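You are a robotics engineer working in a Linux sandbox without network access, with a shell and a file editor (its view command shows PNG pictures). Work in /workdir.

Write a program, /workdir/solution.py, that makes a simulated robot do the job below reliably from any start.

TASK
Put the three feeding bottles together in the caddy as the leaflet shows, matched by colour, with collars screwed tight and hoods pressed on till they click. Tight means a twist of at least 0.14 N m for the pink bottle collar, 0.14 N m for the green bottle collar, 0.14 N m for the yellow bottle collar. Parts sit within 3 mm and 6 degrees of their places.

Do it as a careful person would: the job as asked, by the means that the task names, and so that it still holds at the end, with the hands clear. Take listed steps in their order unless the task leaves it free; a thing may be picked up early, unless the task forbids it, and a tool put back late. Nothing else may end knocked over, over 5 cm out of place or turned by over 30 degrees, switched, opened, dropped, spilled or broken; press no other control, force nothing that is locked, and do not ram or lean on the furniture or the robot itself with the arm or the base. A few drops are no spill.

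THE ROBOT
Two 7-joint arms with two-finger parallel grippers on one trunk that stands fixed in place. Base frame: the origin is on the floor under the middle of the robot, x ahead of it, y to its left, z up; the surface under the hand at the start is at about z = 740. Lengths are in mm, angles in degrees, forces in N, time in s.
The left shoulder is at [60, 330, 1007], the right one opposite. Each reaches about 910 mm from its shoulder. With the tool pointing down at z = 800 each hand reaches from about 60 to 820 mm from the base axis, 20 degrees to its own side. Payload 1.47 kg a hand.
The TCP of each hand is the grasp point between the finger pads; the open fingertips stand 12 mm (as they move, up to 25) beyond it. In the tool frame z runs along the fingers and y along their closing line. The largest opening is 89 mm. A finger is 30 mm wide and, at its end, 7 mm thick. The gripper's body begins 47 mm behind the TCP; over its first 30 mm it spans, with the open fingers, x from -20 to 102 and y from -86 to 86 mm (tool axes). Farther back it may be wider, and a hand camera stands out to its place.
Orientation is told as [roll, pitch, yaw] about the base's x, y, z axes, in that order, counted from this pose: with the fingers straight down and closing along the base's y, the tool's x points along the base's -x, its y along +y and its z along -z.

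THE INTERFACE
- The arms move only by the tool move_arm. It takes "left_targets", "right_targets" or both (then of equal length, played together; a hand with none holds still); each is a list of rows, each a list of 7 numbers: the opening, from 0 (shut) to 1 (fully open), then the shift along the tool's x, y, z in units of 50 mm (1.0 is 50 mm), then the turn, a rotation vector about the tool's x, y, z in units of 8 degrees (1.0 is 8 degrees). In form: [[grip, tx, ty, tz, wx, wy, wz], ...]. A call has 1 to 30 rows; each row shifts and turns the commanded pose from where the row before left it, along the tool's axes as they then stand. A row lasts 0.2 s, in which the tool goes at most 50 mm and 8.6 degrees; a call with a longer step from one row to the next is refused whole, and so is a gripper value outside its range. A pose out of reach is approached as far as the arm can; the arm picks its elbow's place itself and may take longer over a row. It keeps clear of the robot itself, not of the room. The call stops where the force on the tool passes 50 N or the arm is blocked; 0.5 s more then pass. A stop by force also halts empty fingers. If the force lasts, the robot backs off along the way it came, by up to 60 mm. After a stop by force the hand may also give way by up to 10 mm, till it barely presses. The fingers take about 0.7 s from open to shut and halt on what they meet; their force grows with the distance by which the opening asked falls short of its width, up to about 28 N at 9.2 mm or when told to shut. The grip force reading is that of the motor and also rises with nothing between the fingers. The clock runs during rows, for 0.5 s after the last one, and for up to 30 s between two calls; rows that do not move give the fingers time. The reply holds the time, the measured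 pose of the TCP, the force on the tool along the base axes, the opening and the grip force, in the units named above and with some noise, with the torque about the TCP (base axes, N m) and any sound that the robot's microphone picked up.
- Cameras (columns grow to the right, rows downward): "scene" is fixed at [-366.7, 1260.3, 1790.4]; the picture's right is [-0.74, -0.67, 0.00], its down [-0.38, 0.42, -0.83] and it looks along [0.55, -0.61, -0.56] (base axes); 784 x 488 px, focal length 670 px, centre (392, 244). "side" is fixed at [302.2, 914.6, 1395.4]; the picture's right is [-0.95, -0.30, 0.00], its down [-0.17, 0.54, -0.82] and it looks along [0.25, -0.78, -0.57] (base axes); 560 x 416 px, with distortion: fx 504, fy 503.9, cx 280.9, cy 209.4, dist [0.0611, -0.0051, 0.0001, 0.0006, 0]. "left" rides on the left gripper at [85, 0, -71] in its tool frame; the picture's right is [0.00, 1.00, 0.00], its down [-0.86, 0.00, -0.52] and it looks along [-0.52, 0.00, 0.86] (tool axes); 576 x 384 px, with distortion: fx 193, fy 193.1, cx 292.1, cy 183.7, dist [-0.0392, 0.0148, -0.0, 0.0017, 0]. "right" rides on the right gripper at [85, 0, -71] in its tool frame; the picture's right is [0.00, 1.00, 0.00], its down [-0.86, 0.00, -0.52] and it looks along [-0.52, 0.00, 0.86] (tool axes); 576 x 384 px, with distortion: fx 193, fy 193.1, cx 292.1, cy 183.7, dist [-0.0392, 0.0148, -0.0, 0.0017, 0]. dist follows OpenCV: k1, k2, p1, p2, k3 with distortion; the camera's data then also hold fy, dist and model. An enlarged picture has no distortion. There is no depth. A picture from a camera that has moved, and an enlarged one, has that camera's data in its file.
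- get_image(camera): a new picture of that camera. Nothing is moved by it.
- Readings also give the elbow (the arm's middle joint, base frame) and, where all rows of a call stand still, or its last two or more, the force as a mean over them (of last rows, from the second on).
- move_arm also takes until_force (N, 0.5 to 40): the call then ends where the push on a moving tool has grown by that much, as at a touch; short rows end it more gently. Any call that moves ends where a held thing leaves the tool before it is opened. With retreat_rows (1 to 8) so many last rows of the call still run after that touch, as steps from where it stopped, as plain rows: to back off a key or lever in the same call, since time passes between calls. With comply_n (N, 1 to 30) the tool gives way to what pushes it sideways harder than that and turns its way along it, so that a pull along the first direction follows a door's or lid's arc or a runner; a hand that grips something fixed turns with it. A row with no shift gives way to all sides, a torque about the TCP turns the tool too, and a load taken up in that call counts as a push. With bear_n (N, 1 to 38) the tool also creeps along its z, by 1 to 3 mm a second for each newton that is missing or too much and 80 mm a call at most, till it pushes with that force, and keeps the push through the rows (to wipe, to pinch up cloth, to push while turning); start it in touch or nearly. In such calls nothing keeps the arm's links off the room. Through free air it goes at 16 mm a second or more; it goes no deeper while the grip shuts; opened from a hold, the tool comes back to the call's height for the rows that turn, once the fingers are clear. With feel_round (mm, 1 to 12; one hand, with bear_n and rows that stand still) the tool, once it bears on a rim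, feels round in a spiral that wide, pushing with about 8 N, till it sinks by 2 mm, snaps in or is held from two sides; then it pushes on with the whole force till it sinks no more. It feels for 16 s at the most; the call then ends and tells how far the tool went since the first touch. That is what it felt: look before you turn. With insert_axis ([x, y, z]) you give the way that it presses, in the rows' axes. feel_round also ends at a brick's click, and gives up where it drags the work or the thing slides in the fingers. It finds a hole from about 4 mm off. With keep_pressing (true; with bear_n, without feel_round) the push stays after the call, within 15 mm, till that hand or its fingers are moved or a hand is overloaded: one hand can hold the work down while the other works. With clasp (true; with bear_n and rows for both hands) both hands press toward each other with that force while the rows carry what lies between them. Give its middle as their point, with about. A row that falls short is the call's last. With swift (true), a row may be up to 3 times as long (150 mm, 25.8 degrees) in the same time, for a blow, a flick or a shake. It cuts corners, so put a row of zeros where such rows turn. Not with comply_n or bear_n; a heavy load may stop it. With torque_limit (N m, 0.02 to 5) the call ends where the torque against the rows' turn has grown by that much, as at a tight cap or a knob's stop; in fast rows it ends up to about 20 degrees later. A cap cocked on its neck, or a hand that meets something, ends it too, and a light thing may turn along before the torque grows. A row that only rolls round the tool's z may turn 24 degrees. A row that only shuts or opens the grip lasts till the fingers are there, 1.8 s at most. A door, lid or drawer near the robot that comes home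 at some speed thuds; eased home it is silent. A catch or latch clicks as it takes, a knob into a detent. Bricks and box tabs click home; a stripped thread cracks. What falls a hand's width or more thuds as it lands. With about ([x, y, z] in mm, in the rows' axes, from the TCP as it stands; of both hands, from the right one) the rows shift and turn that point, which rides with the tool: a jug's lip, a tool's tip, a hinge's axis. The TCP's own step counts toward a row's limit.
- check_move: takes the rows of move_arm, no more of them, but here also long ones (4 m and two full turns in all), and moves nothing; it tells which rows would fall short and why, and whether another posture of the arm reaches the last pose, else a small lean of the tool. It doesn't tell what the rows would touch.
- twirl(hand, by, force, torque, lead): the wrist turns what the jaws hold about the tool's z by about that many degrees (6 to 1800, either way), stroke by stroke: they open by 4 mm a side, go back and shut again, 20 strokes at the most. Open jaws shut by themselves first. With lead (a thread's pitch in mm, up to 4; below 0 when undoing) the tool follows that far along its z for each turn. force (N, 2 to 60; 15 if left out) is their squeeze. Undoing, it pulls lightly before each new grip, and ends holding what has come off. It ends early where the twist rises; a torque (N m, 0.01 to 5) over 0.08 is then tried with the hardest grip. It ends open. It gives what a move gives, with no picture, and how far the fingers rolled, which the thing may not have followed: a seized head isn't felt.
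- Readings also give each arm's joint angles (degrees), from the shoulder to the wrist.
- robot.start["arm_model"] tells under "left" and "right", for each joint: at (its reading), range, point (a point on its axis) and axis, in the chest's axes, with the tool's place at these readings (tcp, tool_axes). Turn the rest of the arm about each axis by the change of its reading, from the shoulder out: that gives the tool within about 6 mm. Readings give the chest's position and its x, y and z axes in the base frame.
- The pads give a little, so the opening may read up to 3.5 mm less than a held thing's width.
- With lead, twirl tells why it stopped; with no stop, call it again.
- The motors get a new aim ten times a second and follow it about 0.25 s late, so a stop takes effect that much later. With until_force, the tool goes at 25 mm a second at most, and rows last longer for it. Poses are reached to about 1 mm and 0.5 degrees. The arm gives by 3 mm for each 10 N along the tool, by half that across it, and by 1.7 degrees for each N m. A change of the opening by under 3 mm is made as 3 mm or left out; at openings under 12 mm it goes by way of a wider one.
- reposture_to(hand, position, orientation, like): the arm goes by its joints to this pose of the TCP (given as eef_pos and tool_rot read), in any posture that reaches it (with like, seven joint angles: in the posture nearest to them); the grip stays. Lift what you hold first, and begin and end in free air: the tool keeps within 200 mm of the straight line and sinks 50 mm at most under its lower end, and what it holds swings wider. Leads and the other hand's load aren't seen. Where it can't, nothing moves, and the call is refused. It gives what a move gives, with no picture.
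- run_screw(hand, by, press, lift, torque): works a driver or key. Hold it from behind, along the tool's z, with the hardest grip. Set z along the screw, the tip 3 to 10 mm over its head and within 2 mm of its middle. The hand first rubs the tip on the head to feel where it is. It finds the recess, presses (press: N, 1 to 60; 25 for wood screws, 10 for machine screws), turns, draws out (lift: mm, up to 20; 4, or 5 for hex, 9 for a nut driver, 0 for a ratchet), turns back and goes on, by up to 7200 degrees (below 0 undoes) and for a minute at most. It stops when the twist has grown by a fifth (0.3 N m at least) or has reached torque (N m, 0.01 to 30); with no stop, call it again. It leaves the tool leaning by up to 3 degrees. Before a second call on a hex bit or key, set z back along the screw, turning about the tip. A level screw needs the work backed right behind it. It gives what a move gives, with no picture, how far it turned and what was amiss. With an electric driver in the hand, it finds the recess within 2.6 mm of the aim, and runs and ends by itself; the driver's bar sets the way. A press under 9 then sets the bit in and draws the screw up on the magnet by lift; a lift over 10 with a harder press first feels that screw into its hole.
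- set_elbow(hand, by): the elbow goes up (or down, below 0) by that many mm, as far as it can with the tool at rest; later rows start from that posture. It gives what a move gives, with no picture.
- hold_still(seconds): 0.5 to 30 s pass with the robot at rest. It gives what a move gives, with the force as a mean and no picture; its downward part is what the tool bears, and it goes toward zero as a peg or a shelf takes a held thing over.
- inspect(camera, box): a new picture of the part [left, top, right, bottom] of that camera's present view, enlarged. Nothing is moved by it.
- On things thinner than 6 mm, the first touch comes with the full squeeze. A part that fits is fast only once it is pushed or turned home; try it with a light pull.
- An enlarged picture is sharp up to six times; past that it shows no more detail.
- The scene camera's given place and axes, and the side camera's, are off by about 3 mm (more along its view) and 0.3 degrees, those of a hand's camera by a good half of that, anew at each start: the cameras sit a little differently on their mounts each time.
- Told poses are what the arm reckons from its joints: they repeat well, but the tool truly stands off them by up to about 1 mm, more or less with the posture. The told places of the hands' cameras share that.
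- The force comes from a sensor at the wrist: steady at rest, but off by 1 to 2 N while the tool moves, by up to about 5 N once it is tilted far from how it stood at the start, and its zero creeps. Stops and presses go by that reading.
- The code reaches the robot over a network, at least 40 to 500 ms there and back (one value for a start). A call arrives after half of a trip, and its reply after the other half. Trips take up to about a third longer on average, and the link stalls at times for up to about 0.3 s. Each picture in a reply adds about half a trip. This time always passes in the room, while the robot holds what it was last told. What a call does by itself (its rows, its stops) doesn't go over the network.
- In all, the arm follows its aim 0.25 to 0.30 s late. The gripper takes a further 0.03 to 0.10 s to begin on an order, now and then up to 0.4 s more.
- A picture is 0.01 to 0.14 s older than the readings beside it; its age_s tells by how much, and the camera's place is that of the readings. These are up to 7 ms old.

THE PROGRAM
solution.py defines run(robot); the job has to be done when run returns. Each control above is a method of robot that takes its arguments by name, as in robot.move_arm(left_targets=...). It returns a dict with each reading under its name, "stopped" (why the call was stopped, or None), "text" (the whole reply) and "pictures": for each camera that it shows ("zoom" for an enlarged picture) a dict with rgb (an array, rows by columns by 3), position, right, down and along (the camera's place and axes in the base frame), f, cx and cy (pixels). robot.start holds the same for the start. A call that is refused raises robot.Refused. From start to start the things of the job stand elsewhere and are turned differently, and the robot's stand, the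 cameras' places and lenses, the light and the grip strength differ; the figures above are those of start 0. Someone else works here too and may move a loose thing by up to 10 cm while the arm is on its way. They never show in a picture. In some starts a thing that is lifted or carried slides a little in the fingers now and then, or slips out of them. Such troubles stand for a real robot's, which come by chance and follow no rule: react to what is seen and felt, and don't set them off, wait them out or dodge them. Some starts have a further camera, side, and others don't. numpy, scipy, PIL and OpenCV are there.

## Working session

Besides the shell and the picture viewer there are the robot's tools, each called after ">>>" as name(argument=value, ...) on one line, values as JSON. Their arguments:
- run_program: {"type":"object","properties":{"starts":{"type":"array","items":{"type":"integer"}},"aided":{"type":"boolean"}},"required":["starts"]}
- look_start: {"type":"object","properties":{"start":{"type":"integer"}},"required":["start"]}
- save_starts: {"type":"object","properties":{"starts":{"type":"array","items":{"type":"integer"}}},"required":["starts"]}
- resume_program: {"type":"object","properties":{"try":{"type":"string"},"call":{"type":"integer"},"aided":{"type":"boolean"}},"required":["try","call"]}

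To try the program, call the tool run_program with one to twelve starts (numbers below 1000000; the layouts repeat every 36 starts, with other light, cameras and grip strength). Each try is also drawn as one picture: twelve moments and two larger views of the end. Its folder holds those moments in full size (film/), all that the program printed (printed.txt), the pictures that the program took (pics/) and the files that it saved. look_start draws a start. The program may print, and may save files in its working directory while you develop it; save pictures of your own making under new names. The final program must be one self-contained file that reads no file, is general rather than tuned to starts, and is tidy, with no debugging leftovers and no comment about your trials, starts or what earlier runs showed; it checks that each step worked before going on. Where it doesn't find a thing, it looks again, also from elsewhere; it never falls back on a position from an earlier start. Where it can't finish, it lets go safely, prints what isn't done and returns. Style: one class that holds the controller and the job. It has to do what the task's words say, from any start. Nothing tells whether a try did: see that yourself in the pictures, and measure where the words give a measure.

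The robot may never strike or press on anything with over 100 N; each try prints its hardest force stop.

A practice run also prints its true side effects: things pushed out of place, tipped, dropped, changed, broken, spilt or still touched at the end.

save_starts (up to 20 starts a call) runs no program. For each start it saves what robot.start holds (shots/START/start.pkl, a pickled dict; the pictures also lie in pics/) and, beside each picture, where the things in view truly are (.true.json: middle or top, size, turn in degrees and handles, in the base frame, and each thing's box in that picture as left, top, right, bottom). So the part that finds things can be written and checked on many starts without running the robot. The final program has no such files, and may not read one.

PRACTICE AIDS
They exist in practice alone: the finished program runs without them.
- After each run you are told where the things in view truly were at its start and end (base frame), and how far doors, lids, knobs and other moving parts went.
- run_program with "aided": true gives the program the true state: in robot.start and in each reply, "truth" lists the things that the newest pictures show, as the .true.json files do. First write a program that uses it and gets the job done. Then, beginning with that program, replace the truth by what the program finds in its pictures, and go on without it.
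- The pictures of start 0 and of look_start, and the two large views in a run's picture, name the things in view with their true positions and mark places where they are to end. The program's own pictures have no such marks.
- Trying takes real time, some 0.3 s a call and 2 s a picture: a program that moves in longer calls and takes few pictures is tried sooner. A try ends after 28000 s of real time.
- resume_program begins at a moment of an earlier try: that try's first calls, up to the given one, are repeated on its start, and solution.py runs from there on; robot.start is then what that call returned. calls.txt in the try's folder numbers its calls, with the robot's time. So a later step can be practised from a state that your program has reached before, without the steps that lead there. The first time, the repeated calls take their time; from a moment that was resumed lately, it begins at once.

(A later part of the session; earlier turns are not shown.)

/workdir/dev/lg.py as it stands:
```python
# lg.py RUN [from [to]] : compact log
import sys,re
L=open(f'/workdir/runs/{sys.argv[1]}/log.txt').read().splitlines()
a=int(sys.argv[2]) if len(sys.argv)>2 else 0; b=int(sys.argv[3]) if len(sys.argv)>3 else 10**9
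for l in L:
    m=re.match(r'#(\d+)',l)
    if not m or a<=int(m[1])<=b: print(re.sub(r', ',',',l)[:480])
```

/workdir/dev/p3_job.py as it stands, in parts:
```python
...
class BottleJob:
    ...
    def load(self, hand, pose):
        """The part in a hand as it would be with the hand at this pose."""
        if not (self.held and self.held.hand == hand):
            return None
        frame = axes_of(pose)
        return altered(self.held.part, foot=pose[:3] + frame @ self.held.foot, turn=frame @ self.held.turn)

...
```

>>> run_program(starts=[2,22,27,3,31,21], aided=true)

```text
start 2: the program ran to its end; ended at 1698 s after 1011 calls; force stops 0; side effects: none; picture: runs/020_start2/film.png
truly, at the start (base frame, mm): bottle caddy middle [675.0, 61.0, 755.0], turned 12.0 degrees; pink feeding bottle middle [816.0, 405.0, 800.0], turned -129.0 degrees; vent tube middle [837.0, -100.0, 773.0], turned -11.0 degrees; teat middle [612.0, 201.0, 761.0], turned -155.0 degrees; green feeding bottle middle [773.0, 197.0, 800.0], turned 50.0 degrees; vent tube middle [483.0, -61.0, 773.0], turned -83.0 degrees; teat middle [658.0, -267.0, 761.0], turned -95.0 degrees; yellow feeding bottle middle [852.0, 288.0, 800.0], turned -167.0 degrees; vent tube middle [643.0, -62.0, 773.0], turned 11.0 degrees; teat middle [729.0, -278.0, 761.0], turned 41.0 degrees; pink bottle collar middle [474.0, -174.0, 750.0], turned 97.0 degrees; pink bottle hood middle [659.0, 408.0, 765.0], turned -115.0 degrees; green bottle collar middle [490.0, -276.0, 750.0], turned -45.0 degrees; green bottle hood middle [659.0, 321.0, 765.0], turned -21.0 degrees; yellow bottle collar middle [600.0, -137.0, 750.0], turned 179.0 degrees; yellow bottle hood middle [474.0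, 323.0, 765.0], turned 96.0 degrees
truly, at the end (base frame, mm): bottle caddy middle [679.0, 61.0, 755.0], turned 11.0 degrees; pink feeding bottle middle [586.0, 42.0, 806.0], turned -172.0 degrees; vent tube middle [772.0, 79.0, 850.0], turned -96.0 degrees; teat middle [585.0, 42.0, 890.0], turned -173.0 degrees; green feeding bottle middle [680.0, 62.0, 806.0], turned 31.0 degrees; vent tube middle [680.0, 62.0, 850.0], turned -78.0 degrees; teat middle [680.0, 62.0, 890.0], turned -88.0 degrees; yellow feeding bottle middle [773.0, 80.0, 806.0], turned -177.0 degrees; vent tube middle [586.0, 41.0, 850.0], turned 9.0 degrees; teat middle [772.0, 80.0, 890.0], turned 29.0 degrees; pink bottle collar middle [586.0, 42.0, 865.0], turned 102.0 degrees; pink bottle hood middle [586.0, 42.0, 893.0], turned -166.0 degrees; green bottle collar middle [680.0, 62.0, 865.0], turned -29.0 degrees; green bottle hood middle [680.0, 62.0, 893.0], turned -44.0 degrees; yellow bottle collar middle [773.0, 80.0, 865.0], turned -178.0 degrees; yellow bottle hood middle [773.0, 80.0, 893.0], turned 82.0 degrees
Setback: a part has slipped out of the fingers
Setback: a part has slipped out of the fingers
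Setback: a part has slipped out of the fingers
Setback: a part has slipped out of the fingers
Setback: a part has slipped out of the fingers
Setback: a part has slipped out of the fingers
Setback: a part has slipped out of the fingers
Setback: the hood is no longer right in the fingers
Setback: the hood is no longer right in the fingers
Setback: the hood is no longer right in the fingers
Setback: the hood is no longer right in the fingers
All three bottles are put together.

start 22: the program ran to its end; ended at 1213 s after 776 calls; force stops 0; side effects: none; picture: runs/020_start22/film.png
truly, at the start (base frame, mm): bottle caddy middle [420.0, 74.0, 755.0], turned -4.0 degrees; pink feeding bottle middle [544.0, 437.0, 800.0], turned -162.0 degrees; vent tube middle [417.0, 173.0, 773.0], turned -53.0 degrees; teat middle [474.0, -71.0, 761.0], turned 139.0 degrees; green feeding bottle middle [589.0, 195.0, 800.0], turned 101.0 degrees; vent tube middle [495.0, -146.0, 753.0], turned 106.0 degrees; teat middle [632.0, -78.0, 761.0], turned -113.0 degrees; yellow feeding bottle middle [569.0, 299.0, 800.0], turned 123.0 degrees; vent tube middle [445.0, -347.0, 773.0], turned 104.0 degrees; teat middle [624.0, 77.0, 761.0], turned 103.0 degrees; pink bottle collar middle [416.0, -276.0, 750.0], turned 0.0 degrees; pink bottle hood middle [408.0, 426.0, 765.0], turned -175.0 degrees; green bottle collar middle [290.0, -381.0, 750.0], turned 164.0 degrees; green bottle hood middle [458.0, 330.0, 765.0], turned -117.0 degrees; yellow bottle collar middle [390.0, -176.0, 750.0], turned -23.0 degrees; yellow bottle hood middle [338.0, 273.0, 765.0], turned -157.0 degrees
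truly, at the end (base frame, mm): bottle caddy middle [423.0, 75.0, 755.0], turned -4.0 degrees; pink feeding bottle middle [329.0, 81.0, 806.0], turned 127.0 degrees; vent tube middle [424.0, 74.0, 850.0], turned -56.0 degrees; teat middle [519.0, 69.0, 890.0], turned 145.0 degrees; green feeding bottle middle [424.0, 74.0, 806.0], turned 68.0 degrees; vent tube middle [519.0, 69.0, 850.0], turned -92.0 degrees; teat middle [329.0, 81.0, 890.0], turned -96.0 degrees; yellow feeding bottle middle [518.0, 69.0, 806.0], turned 79.0 degrees; vent tube middle [328.0, 81.0, 850.0], turned 39.0 degrees; teat middle [423.0, 74.0, 890.0], turned 110.0 degrees; pink bottle collar middle [329.0, 81.0, 865.0], turned 32.0 degrees; pink bottle hood middle [329.0, 81.0, 893.0], turned 126.0 degrees; green bottle collar middle [424.0, 74.0, 865.0], turned -30.0 degrees; green bottle hood middle [424.0, 74.0, 893.0], turned -145.0 degrees; yellow bottle collar middle [518.0, 69.0, 865.0], turned -13.0 degrees; yellow bottle hood middle [518.0, 69.0, 893.0], turned 179.0 degrees
Setback: the hood is no longer right in the fingers
Setback: the hood is no longer right in the fingers
Setback: the hood is no longer right in the fingers
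Setback: the hood is no longer right in the fingers
Setback: the hood is no longer right in the fingers
All three bottles are put together.

start 27: the program ran to its end; ended at 1965 s after 1023 calls; force stops 0; side effects: bot hood pink on the floor; picture: runs/020_start27/film.png
truly, at the start (base frame, mm): bottle caddy middle [684.0, -11.0, 755.0], turned -91.0 degrees; pink feeding bottle middle [599.0, 438.0, 800.0], turned -13.0 degrees; vent tube middle [801.0, -67.0, 773.0], turned 30.0 degrees; teat middle [559.0, -461.0, 761.0], turned 175.0 degrees; green feeding bottle middle [775.0, 110.0, 800.0], turned 13.0 degrees; vent tube middle [893.0, -190.0, 773.0], turned 107.0 degrees; teat middle [554.0, -175.0, 761.0], turned -103.0 degrees; yellow feeding bottle middle [839.0, 199.0, 800.0], turned -96.0 degrees; vent tube middle [630.0, -262.0, 773.0], turned 23.0 degrees; teat middle [721.0, -401.0, 761.0], turned -68.0 degrees; pink bottle collar middle [528.0, -278.0, 750.0], turned -141.0 degrees; pink bottle hood middle [683.0, 283.0, 765.0], turned -116.0 degrees; green bottle collar middle [519.0, -392.0, 750.0], turned -70.0 degrees; green bottle hood middle [666.0, 170.0, 765.0], turned -100.0 degrees; yellow bottle collar middle [517.0, -73.0, 750.0], turned -9.0 degrees; yellow bottle hood middle [527.0, 277.0, 765.0], turned -54.0 degrees
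truly, at the end (base frame, mm): bottle caddy middle [689.0, -10.0, 755.0], turned -91.0 degrees; pink feeding bottle middle [689.0, 86.0, 806.0], turned -61.0 degrees; vent tube middle [689.0, 86.0, 850.0], turned 33.0 degrees; teat middle [689.0, -9.0, 890.0], turned -153.0 degrees; green feeding bottle middle [689.0, -9.0, 806.0], turned -47.0 degrees; vent tube middle [689.0, -8.0, 850.0], turned 110.0 degrees; teat middle [690.0, 86.0, 890.0], turned -92.0 degrees; yellow feeding bottle middle [688.0, -104.0, 806.0], turned -94.0 degrees; vent tube middle [688.0, -104.0, 850.0], turned 18.0 degrees; teat middle [689.0, -104.0, 890.0], turned -61.0 degrees; pink bottle collar middle [689.0, 86.0, 865.0], turned -128.0 degrees; pink bottle hood middle [271.0, -33.0, 25.0], turned -81.0 degrees; green bottle collar middle [689.0, -9.0, 865.0], turned -54.0 degrees; green bottle hood middle [689.0, -9.0, 893.0], turned -53.0 degrees; yellow bottle collar middle [688.0, -104.0, 865.0], turned -36.0 degrees; yellow bottle hood middle [688.0, -104.0, 893.0], turned -86.0 degrees
Setback: a part has slipped out of the fingers
Setback: a part has slipped out of the fingers
Setback: a part has slipped out of the fingers
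Setback: the hood is no longer right in the fingers
Setback: the hood is no longer right in the fingers
Setback: the hood is no longer right in the fingers
Setback: no hood is in sight and within reach
Setback: no hood is in sight and within reach
Setback: no hood is in sight and within reach
Setback: no hood is in sight and within reach
Setback: no hood is in sight and within reach
Setback: no hood is in sight and within reach
Setback: no hood is in sight and within reach
Setback: no hood is in sight and within reach
Setback: no hood is in sight and within reach
Not done: the hood of the pink bottle

start 3: the program ran to its end; ended at 797 s after 439 calls; force stops 0; side effects: none; picture: runs/020_start3/film.png
truly, at the start (base frame, mm): bottle caddy middle [601.0, 10.0, 755.0], turned -95.0 degrees; pink feeding bottle middle [721.0, 370.0, 800.0], turned -79.0 degrees; vent tube middle [457.0, 19.0, 773.0], turned 103.0 degrees; teat middle [519.0, -383.0, 761.0], turned -110.0 degrees; green feeding bottle middle [795.0, 123.0, 800.0], turned -43.0 degrees; vent tube middle [757.0, -180.0, 753.0], turned -92.0 degrees; teat middle [599.0, -427.0, 761.0], turned -172.0 degrees; yellow feeding bottle middle [703.0, 217.0, 800.0], turned 95.0 degrees; vent tube middle [714.0, 101.0, 773.0], turned 114.0 degrees; teat middle [785.0, -306.0, 761.0], turned -156.0 degrees; pink bottle collar middle [467.0, -264.0, 750.0], turned -76.0 degrees; pink bottle hood middle [637.0, 326.0, 765.0], turned -5.0 degrees; green bottle collar middle [581.0, -302.0, 750.0], turned -67.0 degrees; green bottle hood middle [562.0, 206.0, 765.0], turned 141.0 degrees; yellow bottle collar middle [459.0, -123.0, 750.0], turned 21.0 degrees; yellow bottle hood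 middle [450.0, 180.0, 765.0], turned 112.0 degrees
truly, at the end (base frame, mm): bottle caddy middle [601.0, 10.0, 755.0], turned -95.0 degrees; pink feeding bottle middle [609.0, 103.0, 806.0], turned -104.0 degrees; vent tube middle [609.0, 102.0, 850.0], turned 118.0 degrees; teat middle [519.0, -383.0, 761.0], turned -110.0 degrees; green feeding bottle middle [601.0, 9.0, 806.0], turned -88.0 degrees; vent tube middle [834.0, -163.0, 766.0], turned -33.0 degrees; teat middle [599.0, -427.0, 761.0], turned -172.0 degrees; yellow feeding bottle middle [592.0, -86.0, 806.0], turned 67.0 degrees; vent tube middle [601.0, 9.0, 850.0], turned 103.0 degrees; teat middle [785.0, -306.0, 761.0], turned -156.0 degrees; pink bottle collar middle [467.0, -264.0, 750.0], turned -76.0 degrees; pink bottle hood middle [637.0, 326.0, 765.0], turned -5.0 degrees; green bottle collar middle [581.0, -302.0, 750.0], turned -67.0 degrees; green bottle hood middle [562.0, 206.0, 765.0], turned 141.0 degrees; yellow bottle collar middle [459.0, -123.0, 750.0], turned 21.0 degrees; yellow bottle hood middle [450.0, 180.0, 765.0], turned 112.0 degrees
Setback: the tube does not go in
Setback: no tube is in sight and within reach
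Setback: no tube is in sight and within reach
Setback: the fingers have not got the tube
Setback: the fingers have not got the tube
Setback: no tube is in sight and within reach
Setback: a tube is not where it was
Setback: the fingers have not got the tube
Setback: the fingers have not got the tube
Setback: the fingers have not got the tube
Setback: the fingers have not got the tube
Not done: the tube of the yellow bottle, the teat of the pink bottle, the teat of the green bottle, the teat of the yellow bottle, the collar of the pink bottle, the collar of the green bottle, the collar of the yellow bottle, the hood of the pink bottle, the hood of the green bottle, the hood of the yellow bottle

start 31: the program ran to its end; ended at 874 s after 539 calls; force stops 0; side effects: none; picture: runs/020_start31/film.png
truly, at the start (base frame, mm): bottle caddy middle [595.0, 106.0, 755.0], turned -86.0 degrees; pink feeding bottle middle [814.0, 449.0, 800.0], turned 78.0 degrees; vent tube middle [714.0, 13.0, 753.0], turned 7.0 degrees; teat middle [586.0, -346.0, 761.0], turned -110.0 degrees; green feeding bottle middle [736.0, 205.0, 800.0], turned 165.0 degrees; vent tube middle [727.0, -173.0, 780.0], turned 52.0 degrees; teat middle [444.0, -299.0, 761.0], turned 93.0 degrees; yellow feeding bottle middle [696.0, 362.0, 800.0], turned -164.0 degrees; vent tube middle [700.0, 61.0, 773.0], turned -84.0 degrees; teat middle [626.0, -115.0, 761.0], turned -154.0 degrees; pink bottle collar middle [524.0, -157.0, 750.0], turned -41.0 degrees; pink bottle hood middle [657.0, 454.0, 765.0], turned -143.0 degrees; green bottle collar middle [434.0, -225.0, 750.0], turned -69.0 degrees; green bottle hood middle [593.0, 328.0, 765.0], turned -132.0 degrees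; yellow bottle collar middle [449.0, -37.0, 750.0], turned -134.0 degrees; yellow bottle hood middle [460.0, 302.0, 765.0], turned 82.0 degrees
truly, at the end (base frame, mm): bottle caddy middle [595.0, 106.0, 755.0], turned -85.0 degrees; pink feeding bottle middle [586.0, 200.0, 806.0], turned 56.0 degrees; vent tube middle [711.0, 13.0, 766.0], turned -6.0 degrees; teat middle [586.0, -346.0, 761.0], turned -110.0 degrees; green feeding bottle middle [594.0, 106.0, 806.0], turned 145.0 degrees; vent tube middle [593.0, 106.0, 850.0], turned 50.0 degrees; teat middle [444.0, -299.0, 761.0], turned 93.0 degrees; yellow feeding bottle middle [602.0, 11.0, 806.0], turned 164.0 degrees; vent tube middle [587.0, 200.0, 850.0], turned -75.0 degrees; teat middle [626.0, -115.0, 761.0], turned -154.0 degrees; pink bottle collar middle [524.0, -157.0, 750.0], turned -41.0 degrees; pink bottle hood middle [657.0, 454.0, 765.0], turned -143.0 degrees; green bottle collar middle [434.0, -225.0, 750.0], turned -69.0 degrees; green bottle hood middle [593.0, 328.0, 765.0], turned -132.0 degrees; yellow bottle collar middle [449.0, -37.0, 750.0], turned -134.0 degrees; yellow bottle hood middle [460.0, 302.0, 765.0], turned 82.0 degrees
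Setback: no tube is in sight and within reach
Setback: the tube does not go in
Setback: the fingers have not got the tube
Setback: the fingers have not got the tube
Setback: the fingers have not got the tube
Setback: the fingers have not got the tube
Setback: the fingers have not got the tube
Setback: the fingers have not got the tube
Setback: the fingers have not got the tube
Setback: the fingers have not got the tube
Setback: the fingers have not got the tube
Not done: the tube of the yellow bottle, the teat of the pink bottle, the teat of the green bottle, the teat of the yellow bottle, the collar of the pink bottle, the collar of the green bottle, the collar of the yellow bottle, the hood of the pink bottle, the hood of the green bottle, the hood of the yellow bottle

start 21: the program ran to its end; ended at 1268 s after 914 calls; force stops 0; side effects: none; picture: runs/020_start21/film.png
truly, at the start (base frame, mm): bottle caddy middle [525.0, 3.0, 755.0], turned -91.0 degrees; pink feeding bottle middle [602.0, 477.0, 800.0], turned -91.0 degrees; vent tube middle [587.0, -169.0, 773.0], turned 98.0 degrees; teat middle [609.0, 86.0, 761.0], turned -93.0 degrees; green feeding bottle middle [689.0, 118.0, 800.0], turned 31.0 degrees; vent tube middle [553.0, -388.0, 773.0], turned -58.0 degrees; teat middle [606.0, -304.0, 761.0], turned -17.0 degrees; yellow feeding bottle middle [822.0, 297.0, 800.0], turned -154.0 degrees; vent tube middle [407.0, -345.0, 773.0], turned 145.0 degrees; teat middle [425.0, -133.0, 761.0], turned -150.0 degrees; pink bottle collar middle [452.0, -209.0, 750.0], turned -93.0 degrees; pink bottle hood middle [645.0, 356.0, 765.0], turned 7.0 degrees; green bottle collar middle [481.0, -314.0, 750.0], turned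 -84.0 degrees; green bottle hood middle [502.0, 240.0, 765.0], turned 167.0 degrees; yellow bottle collar middle [372.0, -21.0, 750.0], turned -50.0 degrees; yellow bottle hood middle [459.0, 422.0, 765.0], turned -95.0 degrees
truly, at the end (base frame, mm): bottle caddy middle [528.0, 5.0, 755.0], turned -91.0 degrees; pink feeding bottle middle [529.0, 99.0, 806.0], turned -146.0 degrees; vent tube middle [528.0, 4.0, 850.0], turned 119.0 degrees; teat middle [528.0, -90.0, 890.0], turned -81.0 degrees; green feeding bottle middle [529.0, 5.0, 806.0], turned -2.0 degrees; vent tube middle [528.0, 99.0, 850.0], turned -21.0 degrees; teat middle [529.0, 4.0, 890.0], turned -29.0 degrees; yellow feeding bottle middle [527.0, -90.0, 806.0], turned -110.0 degrees; vent tube middle [528.0, -90.0, 850.0], turned 154.0 degrees; teat middle [529.0, 99.0, 890.0], turned 169.0 degrees; pink bottle collar middle [529.0, 99.0, 865.0], turned -83.0 degrees; pink bottle hood middle [529.0, 99.0, 893.0], turned -16.0 degrees; green bottle collar middle [529.0, 5.0, 865.0], turned -67.0 degrees; green bottle hood middle [529.0, 5.0, 893.0], turned 134.0 degrees; yellow bottle collar middle [527.0, -90.0, 865.0], turned -89.0 degrees; yellow bottle hood middle [527.0, -90.0, 893.0], turned -149.0 degrees
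Setback: the hood is no longer right in the fingers
Setback: the hood is no longer right in the fingers
Setback: the hood is no longer right in the fingers
Setback: the hood is no longer right in the fingers
Setback: the hood is no longer right in the fingers
Setback: the hood is no longer right in the fingers
Setback: the hood is no longer right in the fingers
Setback: the hood is no longer right in the fingers
Setback: the caddy is not in sight
All three bottles are put together.
```

```bash
cd /workdir && grep -n "PLAN collar" runs/020_start21/log.txt | head -3; python dev/lg.py 020_start21 | awk '/PLAN collar/{n++} n==1' | cut -c1-170; python dev/lg.py 020_start21 | awk '/PLAN hood/{n++} n>=1' | cut -c1-190 | head -70
```

```text
95:#211 PLAN collar green -> green right 0 0.00 [482.2, -314.7, 740.0] 0 [0.0, 0.0, 2.1] [0.0, 0.0, 35.6] t 268.60
119:#279 PLAN collar yellow -> yellow right 0 0.00 [371.6, -21.1, 740.0] 0 [0.0, 0.0, 44.7] [0.0, 0.0, 27.1] t 381.50
143:#347 PLAN collar pink -> pink right 0 0.00 [452.4, -210.1, 740.0] 0 [0.0, 0.0, 17.0] [0.0, 0.0, 42.6] t 492.80
#211 PLAN collar green -> green right 0 0.00 [482.2,-314.7,740.0] 0 [0.0,0.0,2.1] [0.0,0.0,35.6] t 268.60
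#213   review collar green [482.6,-313.3,740.0] d 1.49 0.94 1478 ERR [1.6,0.7,0.0] 0
#217   pick collar green [482.1,-313.3,740.0] d 0.49 0.88 1469 ERR [1.1,0.7,0.0] 0
#219 width 50.80 27.40 [-2.0,-0.7,-0.3]
#222   held collar d [0.0,0.0,-1.0] tilt 0.40 0.81 0.81 1481 o 50.80 ERR [0.3,1.0,0.4] 0
#222   place bottle green [526.3,3.9,746.0] d 0.17 0.66 555 ERR [0.3,0.9,0.5] 0
#226   held collar d [0.0,0.0,1.2] tilt 0.20 0.85 0.88 1486 o 50.80 ERR [1.0,1.2,0.2] 0
#227 touch True [0.1,0.1,0.5] [0.6,0.0,0.3]
#230   place collar green [525.9,3.6,861.0] d 0.50 0.92 705 ERR [-0.1,0.6,0.0] 0
#230 screw right 0 185.61 -114.39
#232   go_to_work collar green [526.0,3.5,861.0] d 0.48 0.92 708 ERR [-0.0,0.5,0.0] 0
#240    turn 77.00 False [-2.5,-1.9,14.9] [-0.0,0.0,-10.7] 0.06
#241    turn 154.00 False [-2.0,-2.2,14.2] [-0.0,0.0,-10.7] 0.00
#242    turn 231.00 False [-3.6,-2.1,14.9] [-0.0,0.0,-10.7] -0.96
#243    turn 300.00 False [-3.1,-1.9,14.7] [-0.0,0.0,-10.7] -0.78
#252    turn 377.00 False [-3.0,-2.3,15.7] [0.0,-0.0,-10.9] 0.06
#253    turn 454.00 False [-2.2,-2.3,15.2] [0.0,-0.0,-10.9] -0.30
#254    turn 531.00 False [-4.2,-1.7,15.8] [0.0,-0.0,-10.9] -0.86
#255    turn 600.00 False [-2.8,-0.5,14.7] [0.0,-0.0,-10.9] -1.08
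#264    turn 665.00 False [-1.6,-0.3,13.6] [0.0,0.0,-10.6] -0.34
#267    turn 698.00 False [-3.3,-2.0,26.2] [-2.1,-1.1,-20.2] -1.26
#268    turn 731.00 False [-1.7,-0.9,23.5] [-2.1,-1.1,-20.2] -1.58
#270    turn 739.31 True [-0.9,-1.7,2.9] [-2.5,-1.3,-23.8] -0.98
#275    turn 740.61 True [-0.6,-2.2,2.8] [-2.8,-1.5,-19.8] -1.48
#424 PLAN hood green -> green right 15 9.78 [501.0,240.0,740.0] 0 [9.2,11.9,52.3] [12.2,8.7,35.6] t 606.10
#426   review hood green [502.1,240.6,740.0] d 1.16 0.87 2171 ERR [0.1,0.6,0.0] 0
#430   pick hood green [501.5,240.4,740.0] d 0.56 0.92 2402 ERR [-0.5,0.4,0.0] 0
#431 width 48.80 6.90 [-0.7,0.2,0.9]
#434   held hood d [0.0,0.0,-1.6] tilt 0.00 0.88 0.90 2353 o 48.80 ERR [-0.6,0.1,-0.3] 0
#434   place collar green [527.7,5.2,855.0] d 2.45 0.91 641 ERR [0.7,0.2,0.0] 0
#439   held hood d [0.0,0.0,-0.9] tilt 0.10 0.87 0.94 2337 o 51.20 ERR [0.0,1.0,-0.4] 0
#439 PRINT Setback: the hood is no longer right in the fingers
#465 reposture right [-22.9,-44.0,-11.0,146.4,10.4,51.9,-37.1]
#466    now [4.3,-51.8,-31.2,146.0,-16.2,53.1,-15.8] [380.0,-500.6,1069.4,30.0,0.2,-0.0]
#466 rack 0.63 [652.0,-170.0,0.0] 0
#466 leaf 0.67 [762.0,28.0,0.0] 2
#466 rings 0.20 [530.0,4.0,0.0] 268.50
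#466 SURVEY t 666.90 3 of 3
#466   survey collar pink [528.4,99.9,855.0] d 4.21 0.83 6674 ERR [0.4,-0.1,0.0] 0
#466   survey collar green [527.0,5.2,855.0] d 0.71 0.82 7296 ERR [0.0,0.2,0.0] 0
#466   survey collar yellow [526.5,-89.4,855.0] d 1.96 0.83 5546 ERR [-0.5,0.6,0.0] 0
#467 PLAN hood pink -> pink left 0 0.00 [643.9,356.0,740.0] 0 [0.0,0.0,2.5] [0.0,-0.0,-26.1] t 666.90
#469   review hood pink [644.8,355.6,740.0] d 1.00 0.91 2332 ERR [-0.2,-0.4,0.0] 0
#473   pick hood pink [645.2,355.5,740.0] d 0.38 0.94 2605 ERR [0.2,-0.5,0.0] 0
#474 width 48.80 7.20 [0.2,0.7,-0.4]
#477   held hood d [0.0,0.0,-0.0] tilt 0.20 0.93 0.95 2466 o 48.80 ERR [-0.4,-0.5,0.5] 0
#477   place collar pink [528.3,99.7,855.0] d 4.28 0.88 682 ERR [0.3,-0.3,0.0] 0
#482   held hood d [0.0,0.0,0.6] tilt 0.22 0.89 0.96 2522 o 51.20 ERR [-0.1,-0.1,0.0] 0
#482 PRINT Setback: the hood is no longer right in the fingers
#508 rack 0.62 [650.0,-170.0,0.0] 0
#508 leaf 0.67 [762.0,28.0,0.0] 2
#508 rings 0.22 [528.0,4.0,0.0] 270.00
#508 SURVEY t 729.00 3 of 3
#508   survey collar pink [528.2,99.6,855.0] d 0.07 0.84 5712 ERR [0.2,-0.4,0.0] 0
#508   survey collar green [527.8,4.6,855.0] d 0.56 0.85 7248 ERR [0.8,-0.4,0.0] 0
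#508   survey collar yellow [525.9,-89.8,855.0] d 1.51 0.85 6870 ERR [-1.1,0.2,0.0] 0
#509 PLAN hood yellow -> yellow left 0 0.00 [457.9,420.9,740.0] 0 [0.0,0.0,12.9] [0.0,-0.0,-42.1] t 729.00
#511   review hood yellow [459.0,422.3,740.0] d 1.76 0.92 2335 ERR [-0.0,0.3,0.0] 0
#515   pick hood yellow [459.1,422.2,740.0] d 0.15 0.93 2606 ERR [0.1,0.2,0.0] 0
#516 width 48.40 6.70 [-0.0,0.7,-0.3]
#519   held hood d [0.0,0.0,0.1] tilt 0.45 0.90 0.92 2473 o 48.40 ERR [0.1,-0.6,-0.1] 0
#519   place collar yellow [526.3,-90.0,855.0] d 1.35 0.91 680 ERR [-0.7,-0.0,0.0] 0
#524   held hood d [0.0,0.0,-0.0] tilt 0.28 0.88 0.95 2524 o 50.40 ERR [-0.2,-0.9,0.2] 0
#525 touch True [0.7,0.1,-0.6] [0.0,-0.3,1.1]
#528   place hood yellow [527.5,-90.2,869.0] d 1.20 0.95 2312 ERR [0.5,-1.2,0.0] 0
#530   go_to_work hood yellow [527.7,-90.4,869.0] d 1.43 0.95 2321 ERR [0.7,-1.4,0.0] 0
#534 hood top left 0 [0.4,-1.0,-0.6] False
#534    press [-0.1,0.4,0.9] [0.4,-1.0,-0.6] False
#535    press [-0.2,0.6,6.9] [0.5,-1.3,-0.9] False
#536    press [-0.6,0.9,13.0] [0.8,-1.8,-1.1] False
#537    press [-1.7,1.5,19.3] [1.3,-2.4,-1.1] False
#538    press [-2.4,2.1,24.2] [1.6,-2.4,-1.3] False
#539    >> ['heard: snap']
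#539    press [-2.6,2.5,29.0] [1.3,-2.5,-2.3] True
#542 PLAN hood green -> green left 0 0.00 [502.8,241.7,740.0] 0 [0.0,-0.0,-11.3] [0.0,-0.0,-35.0] t 772.00
#544   review hood green [504.1,242.1,740.0] d 1.38 0.86 2333 ERR [0.1,0.1,0.0] 0
#548   pick hood green [503.9,242.2,740.0] d 0.25 0.91 2600 ERR [-0.1,0.2,0.0] 0
#549 width 48.80 6.70 [-0.1,0.7,-0.9]
#552   held hood d [0.0,0.0,0.1] tilt 0.20 0.90 0.91 2433 o 48.80 ERR [-0.0,-0.6,0.1] 0
#552   place collar green [527.3,4.6,855.0] d 0.70 0.90 711 ERR [-0.7,-0.4,0.0] 0
#557   held hood d [0.0,0.0,-0.6] tilt 0.32 0.84 0.92 2491 o 50.80 ERR [-0.4,-0.1,-0.2] 0
#558 touch True [0.2,0.1,-0.6] [0.0,-0.2,0.6]
#561   place hood green [528.5,3.9,869.0] d 1.34 0.86 2316 ERR [0.5,-1.1,0.0] 0
#563   go_to_work hood green [528.5,3.7,869.0] d 1.41 0.86 2317 ERR [0.5,-1.3,0.0] 0
#567 hood top left 0 [0.0,-1.1,-0.5] False
#567    press [-0.2,0.1,0.9] [0.0,-1.1,-0.5] False
#568    press [-0.1,0.2,7.2] [0.1,-1.1,-0.8] False
#569    press [-1.2,1.1,13.7] [0.7,-1.6,-1.2] False
#570    press [-1.9,1.9,19.5] [1.2,-2.1,-1.4] False
#571    press [-2.9,1.9,25.7] [1.0,-2.5,-1.7] False
#572    >> ['heard: snap']
#572    press [-3.4,3.1,32.7] [1.2,-2.4,-2.7] True
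#575 PLAN hood pink -> pink left 8 4.00 [643.5,353.5,740.0] 0 [8.0,0.3,2.3] [7.2,-3.5,-26.1] t 806.90
#577   review hood pink [644.5,353.3,740.0] d 1.01 0.91 2236 ERR [-0.5,-0.7,0.0] 0
```

```bash
cd /workdir && python - <<'EOF'
import pickle
M=pickle.load(open('runs/020_start21/moves.pkl','rb'))
for n,k,r in M:
    if 430<=n<=444 or 516<=n<=526:
        h='right' if 'right_targets' in k else 'left'
        print(n,r['time'],len(k[h+'_targets']),round(k[h+'_targets'][0][0]*89,1),r[h+'_opening'],r[h+'_grasp_force'],r[h+'_eef_pos'])
EOF
grep -h "LOST\|PRINT" runs/020_start2/log.txt runs/020_start27/log.txt | cut -c1-150
```

```text
431 616.0 1 46.0 48.8 6.9 [504.2, 242.5, 775.1]
432 618.3 5 46.0 48.8 7.3 [504.3, 242.7, 974.2]
433 621.4 8 46.0 48.8 7.2 [479.1, -30.0, 974.8]
435 622.8 2 46.0 48.8 6.3 [531.3, 7.6, 974.7]
436 624.5 3 46.0 51.2 15.4 [530.3, 7.1, 922.9]
437 625.5 2 46.0 51.2 15.2 [530.0, 7.0, 921.5]
438 626.5 2 46.0 51.2 15.6 [531.7, 6.9, 922.7]
440 627.6 2 46.0 50.4 14.0 [530.3, 6.3, 975.5]
441 629.7 7 46.0 50.4 13.5 [504.6, 242.9, 975.3]
442 631.2 4 46.0 50.4 13.8 [503.6, 243.1, 803.8]
443 633.4 5 46.0 50.4 12.8 [503.6, 243.5, 774.9]
444 634.6 1 70.0 69.6 0.1 [503.7, 243.5, 774.9]
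516 744.9 1 46.0 48.4 6.7 [458.6, 421.4, 772.6]
517 746.6 5 46.0 48.4 6.2 [459.8, 421.8, 972.2]
518 750.2 14 46.0 48.4 6.4 [525.6, -91.1, 973.5]
520 751.2 1 46.0 48.4 6.8 [525.4, -89.5, 973.4]
521 752.5 3 46.0 50.0 10.9 [526.3, -89.1, 919.6]
522 753.5 2 46.0 50.4 11.6 [525.4, -89.9, 919.6]
523 754.5 2 46.0 50.4 11.4 [526.3, -89.4, 919.8]
525 756.4 4 46.0 50.4 11.1 [526.5, -89.3, 901.0]
526 757.4 1 70.0 69.6 0.0 [526.5, -89.2, 900.9]
#140 LOST tube foot [837.5, -99.2, 910.5] from [825.4, -102.8, 821.0] t 202.60
#140 PRINT Setback: a part has slipped out of the fingers
#191 LOST teat foot [661.0, -267.1, 775.0] from [659.9, -266.7, 770.8] t 300.60
#191 PRINT Setback: a part has slipped out of the fingers
#225 LOST teat foot [728.7, -276.1, 827.5] from [730.3, -275.2, 772.6] t 361.40
#225 PRINT Setback: a part has slipped out of the fingers
#258 LOST teat foot [660.4, -266.7, 794.2] from [660.4, -267.0, 770.8] t 422.60
#258 PRINT Setback: a part has slipped out of the fingers
#310 PRINT Setback: a part has slipped out of the fingers
#367 PRINT Setback: a part has slipped out of the fingers
#401 LOST teat foot [727.6, -277.8, 801.1] from [723.2, -279.0, 774.6] t 659.00
#401 PRINT Setback: a part has slipped out of the fingers
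#800 PRINT Setback: the hood is no longer right in the fingers
#841 PRINT Setback: the hood is no longer right in the fingers
#886 PRINT Setback: the hood is no longer right in the fingers
#928 PRINT Setback: the hood is no longer right in the fingers
#1011 PRINT All three bottles are put together.
#154 LOST teat foot [561.4, -461.3, 774.5] from [560.9, -460.9, 770.8] t 269.70
#154 PRINT Setback: a part has slipped out of the fingers
#208 LOST teat foot [561.0, -461.0, 831.4] from [562.7, -462.2, 773.8] t 367.40
#208 PRINT Setback: a part has slipped out of the fingers
#559 LOST hood foot [683.6, 283.8, 940.3] from [685.3, 283.8, 774.3] t 1086.50
#559 PRINT Setback: a part has slipped out of the fingers
#631 PRINT Setback: the hood is no longer right in the fingers
#676 PRINT Setback: the hood is no longer right in the fingers
#721 PRINT Setback: the hood is no longer right in the fingers
#851 PRINT Setback: no hood is in sight and within reach
#871 PRINT Setback: no hood is in sight and within reach
#893 PRINT Setback: no hood is in sight and within reach
#914 PRINT Setback: no hood is in sight and within reach
#935 PRINT Setback: no hood is in sight and within reach
#957 PRINT Setback: no hood is in sight and within reach
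#978 PRINT Setback: no hood is in sight and within reach
#999 PRINT Setback: no hood is in sight and within reach
#1021 PRINT Setback: no hood is in sight and within reach
#1023 PRINT Not done: the hood of the pink bottle
```

```bash
cd /workdir && python dev/lg.py 020_start27 | awk '/PLAN hood/{n++} n>=1' | grep -v " press\| rack\| leaf\| now\|survey collar\|survey hood" | cut -c1-200 | head -62
```

```text
#551 PLAN hood pink -> pink left 8 4.00 [682.8,282.7,740.0] 0 [8.0,-0.6,-4.3] [7.5,-2.9,-21.3] t 1071.00
#553   review hood pink [682.7,284.3,740.0] d 1.57 0.92 2230 ERR [-0.3,1.3,0.0] 0
#557   pick hood pink [683.7,284.0,740.0] d 1.07 0.93 2507 ERR [0.7,1.0,0.0] 0
#558 width 48.80 7.90 [0.1,0.0,0.0]
#559 LOST hood foot [683.6,283.8,940.3] from [685.3,283.8,774.3] t 1086.50
#559 PRINT Setback: a part has slipped out of the fingers
#570 reposture left [-38.1,-42.9,0.6,145.6,22.4,54.6,-46.9]
#580 reposture right [-41.3,-43.0,3.0,145.6,25.1,55.5,-49.3]
#581 rings 0.29 [690.0,-10.0,0.0] 270.00
#581 SURVEY t 1124.70 3 of 3
#581       hood pink [790.0,231.0,790.0] tilt 180 to 45 ([(0.81,0),(0.85,89),(0.94,180)],0.94,178)
#582 PLAN hood yellow -> yellow right 22 14.89 [526.7,276.0,740.0] 0 [13.4,17.4,52.4] [20.7,7.4,19.7] t 1124.70
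#584   review hood yellow [527.2,277.3,740.0] d 1.43 0.93 2118
#588   pick hood yellow [526.8,277.7,740.0] d 0.53 0.92 2315
#589 width 48.50 6.20 [-0.3,-0.0,-0.3]
#592   held hood d [0.0,0.0,-1.3] tilt 0.10 0.93 0.95 2270 o 48.50
#592   place collar yellow [688.0,-104.0,855.0] d 2.26 0.88 694
#597   held hood d [0.0,0.0,-0.7] tilt 0.14 0.88 0.93 2252 o 50.00
#598 touch True [1.5,0.3,0.0] [-0.3,0.4,-0.4]
#601   place hood yellow [688.7,-103.8,869.0] d 0.78 0.93 2094
#603   go_to_work hood yellow [689.0,-103.5,869.0] d 1.15 0.94 2224
#607 hood top right 8 [0.6,0.6,-0.5] False
#612    >> ['heard: snap']
#615 PLAN hood green -> green left 38 27.69 [666.2,169.7,740.0] 0 [10.0,-36.7,-74.8] [33.4,-18.0,-28.4] t 1180.80
#618   review hood green [665.6,171.2,740.0] d 1.60 0.88 2091
#622   pick hood green [666.1,170.2,740.0] d 1.15 0.85 2129
#624 width 49.20 7.30 [1.0,0.4,-0.9]
#627   held hood d [0.0,0.0,-3.4] tilt 0.33 0.85 0.89 2053 o 49.20
#627   place collar green [687.7,-8.4,855.0] d 2.79 0.94 878
#631   held hood d [0.0,0.0,1.6] tilt 0.44 0.90 0.92 2089 o 51.10
#631 PRINT Setback: the hood is no longer right in the fingers
#649 reposture left [-35.2,-42.6,-1.7,145.5,20.4,54.4,-45.2]
#659 reposture right [-28.9,-43.2,-6.8,146.1,15.6,52.7,-42.0]
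#660 rings 0.32 [690.0,-10.0,0.0] 270.00
#660 SURVEY t 1265.50 2 of 2
#660       hood pink [791.0,231.0,790.0] tilt 180 to 45 ([(0.82,0),(0.86,89),(0.94,180)],0.94,178)
#661 PLAN hood green -> green left 38 32.69 [666.6,169.4,740.0] 0 [9.9,-36.7,-74.8] [33.4,-18.0,-28.4] t 1265.50
#663   review hood green [666.5,170.8,740.0] d 1.44 0.87 2093
#667   pick hood green [666.7,169.9,740.0] d 0.91 0.85 2119
#668 width 49.20 7.80 [-0.0,-0.8,-0.6]
#671   held hood d [0.0,0.0,-5.0] tilt 0.33 0.86 0.89 2048 o 49.20
#671   place collar green [688.0,-8.6,855.0] d 0.32 0.92 732
#676   held hood d [0.0,0.0,3.1] tilt 0.33 0.89 0.92 2085 o 51.10
#676 PRINT Setback: the hood is no longer right in the fingers
#693 reposture left [-25.9,-43.6,-8.8,146.2,12.8,52.1,-39.8]
#703 reposture right [-20.3,-44.5,-12.8,146.5,8.2,51.4,-35.1]
#704 rings 0.29 [690.0,-10.0,0.0] 270.00
#704 SURVEY t 1347.00 2 of 2
#704       hood pink [790.0,231.0,790.0] tilt 180 to 45 ([(0.81,0),(0.84,89),(0.93,180)],0.93,177)
#705 PLAN hood green -> green left 46 35.71 [667.7,169.5,740.0] 0 [12.1,-44.4,-74.8] [33.4,-31.6,-43.4] t 1347.00
#707   review hood green [667.3,171.1,740.0] d 1.66 0.87 2133
#711   pick hood green [667.1,169.4,740.0] d 1.64 0.84 2128
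#713 width 49.20 7.80 [-0.4,-1.6,-0.3]
#716   held hood d [0.0,0.0,-7.0] tilt 0.35 0.85 0.91 2055 o 48.80
#716   place collar green [687.8,-8.3,855.0] d 0.35 0.92 761
#721   held hood d [0.0,0.0,1.2] tilt 0.35 0.91 0.92 2125 o 51.10
#721 PRINT Setback: the hood is no longer right in the fingers
#747 reposture right [-22.2,-44.6,-11.5,146.7,9.6,51.7,-36.8]
#748 rings 0.31 [688.0,-10.0,0.0] 270.00
#748 SURVEY t 1429.90 2 of 2
#748       hood pink [790.0,231.0,790.0] tilt 180 to 45 ([(0.81,0),(0.85,89),(0.93,180)],0.94,178)
#749 PLAN hood green -> green left 38 38.54 [667.6,167.9,740.0] 0 [9.9,-36.7,-74.9] [33.4,-18.0,-28.4] t 1429.90
```

```bash
cd /workdir && python dev/lg.py 020_start27 780 860 | grep -v " press\| rack\| leaf\| now\|survey collar\|survey hood" | cut -c1-250; cat runs/020_start*/log.txt | grep " held " | python -c "
import sys,re
import numpy as np
rows=[]
for l in sys.stdin:
    m=re.match(r'#(\d+)\s+held (\w+) d \[(.*?)\] tilt (\S+) (\S+) (\S+) (\d+) o (\S+)(.*)',l)
    d=np.array(eval(m[3])); g=float(m[6])-float(m[5])
    if np.linalg.norm(d)>2.5 or g>0.05: print(m[1],m[2],d,m[4],m[5],m[6],m[7],m[9])
"
```

```text
#780 PLAN hood pink -> ([498.0,77.0,766.0],90) left -120 84.95 [790.2,231.1,790.0] 180 [58.0,-15.5,-15.0] [-16.6,-25.0,56.3] t 1481.90
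#782   review hood pink [789.1,232.0,790.0] d 1.36 0.97 2779
#786   pick hood pink [789.7,231.5,790.0] d 0.77 0.96 3465
#788 width 48.80 9.10 [0.7,-0.7,0.7]
#814 rings 0.30 [688.0,-10.0,0.0] 270.00
#814 SURVEY t 1545.10 1 of 1
#814       hood pink [473.0,30.0,766.0] tilt 90 to 62 ([(0.81,0),(0.85,90),(0.77,180)],0.86,87) ERR [4.8,8.1,-0.2] 90
#815 PLAN hood pink -> ([468.0,-58.0,751.0],24) right 90 27.74 [473.5,29.8,765.8] 90 [0.0,0.0,62.9] [54.1,36.1,33.7] t 1545.10
#817   review hood pink [469.2,29.3,765.8] d 3.12 0.85 2791 ERR [3.8,5.6,-0.2] 90
#821   pick hood pink [471.9,34.1,765.8] d 5.47 0.87 2790 ERR [6.5,10.4,-0.2] 90
#823 width 48.50 6.50 [2.6,4.6,-0.0]
#829    >> ['heard: thud,thud']
#840 reposture left [-55.2,-43.7,12.9,144.2,34.1,60.1,-56.7]
#850 reposture right [-26.5,-44.0,-8.1,146.6,13.3,52.2,-39.4]
#851 rings 0.28 [690.0,-10.0,0.0] 270.00
#851 SURVEY t 1617.70 0 of 1
#851 PRINT Setback: no hood is in sight and within reach
34 bottle [ 0.   0.  -0.9] 0.28 0.65 0.72 314  ERR [0.3, 0.0, -0.3] 0
39 bottle [0.  0.  1.1] 0.10 0.58 0.72 282  ERR [0.6, 0.0, -0.0] 0
55 bottle [0.  0.  1.2] 0.44 0.52 0.58 175  ERR [0.3, -0.9, -0.4] 0
59 bottle [0.  0.  2.5] 0.22 0.33 0.65 163  ERR [0.8, -1.0, -0.4] 0
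74 bottle [0. 0. 0.] 0.28 0.15 0.22 39  ERR [0.7, -0.5, 0.1] 0
79 bottle [0. 0. 0.] 0.28 0.11 0.33 38  ERR [1.1, 0.5, -0.6] 0Traceback (most recent call last):
  File "<string>", line 7, in <module>
    d=np.array(eval(m[3])); g=float(m[6])-float(m[5])
                    ~^^^
TypeError: 'NoneType' object is not subscriptable
```

```bash
cd /workdir && for s in 3 31; do python dev/lg.py 020_start$s | awk '/PLAN tube/{n++} n>=3||/SURVEY/||/^#[0-9]+       /' | grep -v " rack\| leaf\| now\|survey \|reposture\|rings" | cut -c1-230 | head -48; echo; done
```

```text
#24 SURVEY t 38.60 15 of 15
#24       tube blue [726.0,-178.0,744.0] tilt 73 to -4 ([(0.02,0),(0.82,73)],0.83,72) ERR [0.3,-0.1,0.5] 73
#126 PLAN tube blue -> yellow right 82 58.48 [725.6,-177.6,743.8] 73 [9.4,29.1,2.2] [74.6,34.1,24.6] t 185.70
#129   review tube blue [725.8,-176.7,743.8] d 0.38 0.93 1065 ERR [0.5,-0.1,0.5] 73
#133   pick tube blue [725.9,-177.0,743.8] d 0.22 0.86 1175 ERR [0.5,-0.3,0.5] 73
#135 width 17.70 27.90 [-0.8,-1.2,0.4]
#138   held tube d [3.7,1.7,-5.6] tilt 2.69 0.83 0.86 862 o 17.70 ERR [0.5,-0.3,0.5] 1
#138   place bottle yellow [592.7,-85.6,746.0] d 0.68 0.67 626 ERR [0.7,0.4,0.5] 0
#140    >> ['right hand out of reach,approached as far as the arm can: row 2 (row 2: joint 5 at its end (1 is at the shoulder); short by 17.0 mm and 0.0 degrees)']
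#141    >> ['right hand out of reach,approached as far as the arm can: row 1 (row 1: joint 5 at its end (1 is at the shoulder); short by 16.0 mm and 1.0 degrees)']
#142    >> ['right hand out of reach,approached as far as the arm can: row 1 (row 1: joint 5 at its end (1 is at the shoulder); short by 36.0 mm and 1.0 degrees)']
#143   held tube d [9.0,4.2,-14.0] tilt 11.56 0.84 0.91 812 o 17.70 ERR [-0.5,-0.5,0.2] 2
#144    >> ['right hand out of reach,approached as far as the arm can: row 1 (row 1: joint 5 at its end (1 is at the shoulder); short by 3.0 mm and 0.0 degrees)']
#144 touch False [-1.1,-0.1,47.4] [0.1,0.2,-0.1]
#144 PRINT Setback: the tube does not go in
#173 SURVEY t 258.40 10 of 10
#173       collar yellow [459.0,-123.0,760.0] tilt 180 to 45 ([(0.77,0),(0.54,89),(0.78,180)],0.79,175) ERR [0.3,-0.3,0.0] 0
#173       tube blue [835.0,-187.0,744.0] tilt 73 to 144 ([(0.42,0),(0.75,73)],0.82,46) ERR [23.5,-18.6,-13.5] 128
#173 PRINT Setback: no tube is in sight and within reach
#194 SURVEY t 300.90 10 of 10
#194       tube blue [835.0,-188.0,744.0] tilt 73 to 143 ([(0.36,0),(0.71,73)],0.8,43) ERR [23.6,-19.2,-13.5] 128
#194 PRINT Setback: no tube is in sight and within reach
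#215 SURVEY t 345.60 10 of 10
#215       tube blue [828.0,-196.0,744.0] tilt 73 to 131 ([(0.42,0),(0.74,73)],0.81,41) ERR [20.8,-21.7,-13.5] 128
#216 PLAN tube blue -> yellow right 73 92.23 [827.7,-195.7,743.8] 73 [11.2,9.0,126.6] [66.3,30.4,24.6] t 345.60
#218   review tube blue [830.5,-191.9,743.8] d 0.99 0.73 1107 ERR [21.5,-20.0,-13.5] 128
#222   pick tube blue [828.9,-190.2,743.8] d 2.37 0.90 1206 ERR [19.8,-18.3,-13.5] 128
#224 width 7.50 28.00 [-2.2,1.7,0.4]
#224 PRINT Setback: the fingers have not got the tube
#247 SURVEY t 409.30 10 of 10
#247       tube blue [832.0,-191.0,744.0] tilt 73 to 144 ([(0.36,0),(0.73,73)],0.81,45) ERR [25.5,-14.8,-13.5] 128
#248 PLAN tube blue -> yellow right 73 101.21 [832.2,-191.4,743.8] 73 [8.9,11.3,139.6] [66.3,30.4,24.6] t 409.30
#250   review tube blue [836.4,-184.6,743.8] d 0.48 0.73 1106 ERR [26.8,-12.7,-13.5] 128
#254   pick tube blue [834.3,-183.7,743.8] d 2.28 0.64 1201 ERR [24.7,-11.8,-13.5] 128
#256 width 7.50 27.90 [-2.9,1.2,-0.0]
#256 PRINT Setback: the fingers have not got the tube
#281 SURVEY t 475.80 10 of 10
#281       tube blue [817.0,-213.0,744.0] tilt 73 to 121 ([(0.36,0),(0.66,73)],0.77,34) ERR [21.3,-13.6,-13.5] 128
#281 PRINT Setback: no tube is in sight and within reach
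#302 SURVEY t 518.60 10 of 10
#302       tube blue [832.0,-198.0,744.0] tilt 73 to 146 ([(0.4,0),(0.72,73)],0.78,43) ERR [26.5,-8.0,-13.5] 128
#303 PLAN tube blue -> yellow right 73 112.63 [832.0,-197.6,743.8] 73 [8.4,11.6,142.1] [66.3,30.4,24.6] t 518.60
#305   review tube blue [833.3,-197.3,743.8] d 1.04 0.71 1106 ERR [27.6,-8.0,-13.5] 128
#309   pick tube blue [875.3,-195.1,743.8] d 42.08 0.89 1200 ERR [25.6,-7.7,-13.5] 128
#309 PRINT Setback: a tube is not where it was
#331 SURVEY t 575.20 10 of 10
#331       tube blue [884.0,-171.0,744.0] tilt 73 to 178 ([(0.41,0),(0.75,73)],0.81,34) ERR [29.4,-0.5,-13.5] 128
#332 PLAN tube blue -> yellow right -46 31.72 [884.2,-171.3,743.8] 73 [27.0,-0.7,-1.4] [37.5,-26.6,144.6] t 575.20

#24 SURVEY t 39.70 15 of 15
#24       tube blue [723.0,-177.0,746.0] tilt 5 to 41 ([(0.8,0),(0.0,73)],0.92,5) ERR [-2.0,-1.5,-1.3] 2
#24       tube blue [713.0,-20.0,744.0] tilt 73 to 93 ([(0.02,0),(0.82,73)],0.84,71) ERR [-2.8,-1.0,0.5] 73
#180 SURVEY t 210.60 10 of 10
#180       tube blue [712.0,-20.0,744.0] tilt 73 to 91 ([(0.3,0),(0.85,73)],0.86,71) ERR [-2.7,-0.9,0.5] 73
#181 PLAN tube blue -> yellow left 55 28.87 [712.4,-19.7,743.8] 73 [0.6,-18.0,92.0] [47.4,-27.9,-30.5] t 210.60
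#183   review tube blue [713.4,-18.7,743.8] d 1.08 0.93 1158 ERR [-2.0,0.0,0.5] 73
#187   pick tube blue [713.8,-15.8,743.8] d 2.98 0.90 1288 ERR [-1.6,3.0,0.5] 73
#189 width 17.50 27.60 [-0.9,2.6,-0.4]
#192   held tube d [0.8,-0.5,-8.3] tilt 5.11 0.82 0.87 863 o 17.20 ERR [-2.1,0.7,7.7] 1
#192   place bottle yellow [599.5,11.5,746.0] d 1.26 0.67 723 ERR [-1.5,0.5,0.5] 0
#197   held tube d [0.4,-0.2,-6.1] tilt 8.77 0.84 0.89 828 o 17.20 ERR [-1.9,-0.2,7.9] 2
#198 touch True [1.4,-0.1,8.2] [2.2,1.0,1.1]
#201 touch True [2.4,-0.8,8.1] [2.1,0.7,1.3]
#204 touch True [1.0,0.9,8.0] [2.4,0.4,0.7]
#207 touch True [-0.3,1.0,8.2] [2.6,0.2,1.0]
#210 touch True [0.0,-0.4,7.8] [2.1,0.8,0.7]
#213 touch True [0.0,-0.7,7.9] [2.2,0.7,1.0]
#216 touch True [1.6,-1.6,8.1] [2.1,0.3,1.1]
#219 touch True [2.9,-0.1,7.9] [2.2,0.6,1.2]
#222 touch True [2.7,1.8,8.2] [2.2,0.0,0.8]
#225 touch True [1.7,2.1,8.2] [2.4,-0.1,1.5]
#228 touch True [-0.5,1.5,8.2] [2.4,0.4,1.3]
#231 touch True [-1.9,0.7,8.0] [2.4,0.7,1.3]
#234 touch True [-1.5,-0.6,8.1] [2.3,0.4,1.3]
#237 touch True [-0.4,-1.8,7.9] [2.0,0.3,1.4]
#240 touch True [1.5,-3.0,8.1] [2.3,0.4,0.7]
#243 touch True [2.6,-2.8,8.0] [1.9,0.4,1.1]
#243 PRINT Setback: the tube does not go in
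#272 SURVEY t 345.80 10 of 10
#272       tube blue [712.0,-11.0,787.0] tilt 129 to 89 ([(0.02,0),(0.66,73)],0.88,129) ERR [-1.1,-0.3,-1.2] 128
#273 PLAN tube blue -> yellow left -82 66.62 [711.7,-11.0,786.9] 129 [-0.4,-47.4,-90.4] [71.4,40.3,-150.6] t 345.80
#275   review tube blue [713.2,-10.6,786.9] d 0.50 0.94 1128 ERR [-0.9,0.0,-1.2] 128
#279   pick tube blue [713.8,-10.3,786.9] d 0.65 0.96 1135 ERR [-0.4,0.4,-1.2] 128
#281 width 36.30 28.20 [0.6,1.2,-1.2]
#281 PRINT Setback: the fingers have not got the tube
#304 SURVEY t 405.40 10 of 10
#304       tube blue [712.0,-12.0,786.0] tilt 128 to 90 ([(0.39,0),(0.65,73)],0.87,128) ERR [-1.3,-1.5,-0.6] 127
#305 PLAN tube blue -> yellow left -82 73.06 [712.0,-12.5,786.2] 128 [0.5,-46.7,-89.4] [71.4,40.3,-150.6] t 405.40
#307   review tube blue [712.7,-11.4,786.2] d 1.03 0.94 1134 ERR [-1.3,-0.5,-0.6] 127
#311   pick tube blue [713.3,-11.0,786.2] d 0.77 0.95 1136 ERR [-0.6,-0.1,-0.6] 127
#312 width 36.30 27.80 [0.7,0.7,-0.1]
#312 PRINT Setback: the fingers have not got the tube
#335 SURVEY t 466.70 10 of 10
#335       tube blue [711.0,-13.0,786.0] tilt 128 to 90 ([(0.02,0),(0.66,73)],0.87,128) ERR [-1.9,-0.8,-0.9] 127
#336 PLAN tube blue -> yellow left -73 75.32 [711.3,-12.9,785.6] 128 [0.4,-55.2,-89.6] [63.6,35.9,-150.6] t 466.70
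#338   review tube blue [712.3,-11.7,785.6] d 1.18 0.95 1139 ERR [-1.7,0.4,-0.9] 127
#342   pick tube blue [712.8,-11.3,785.6] d 0.64 0.95 1084 ERR [-1.2,0.8,-0.9] 127
```

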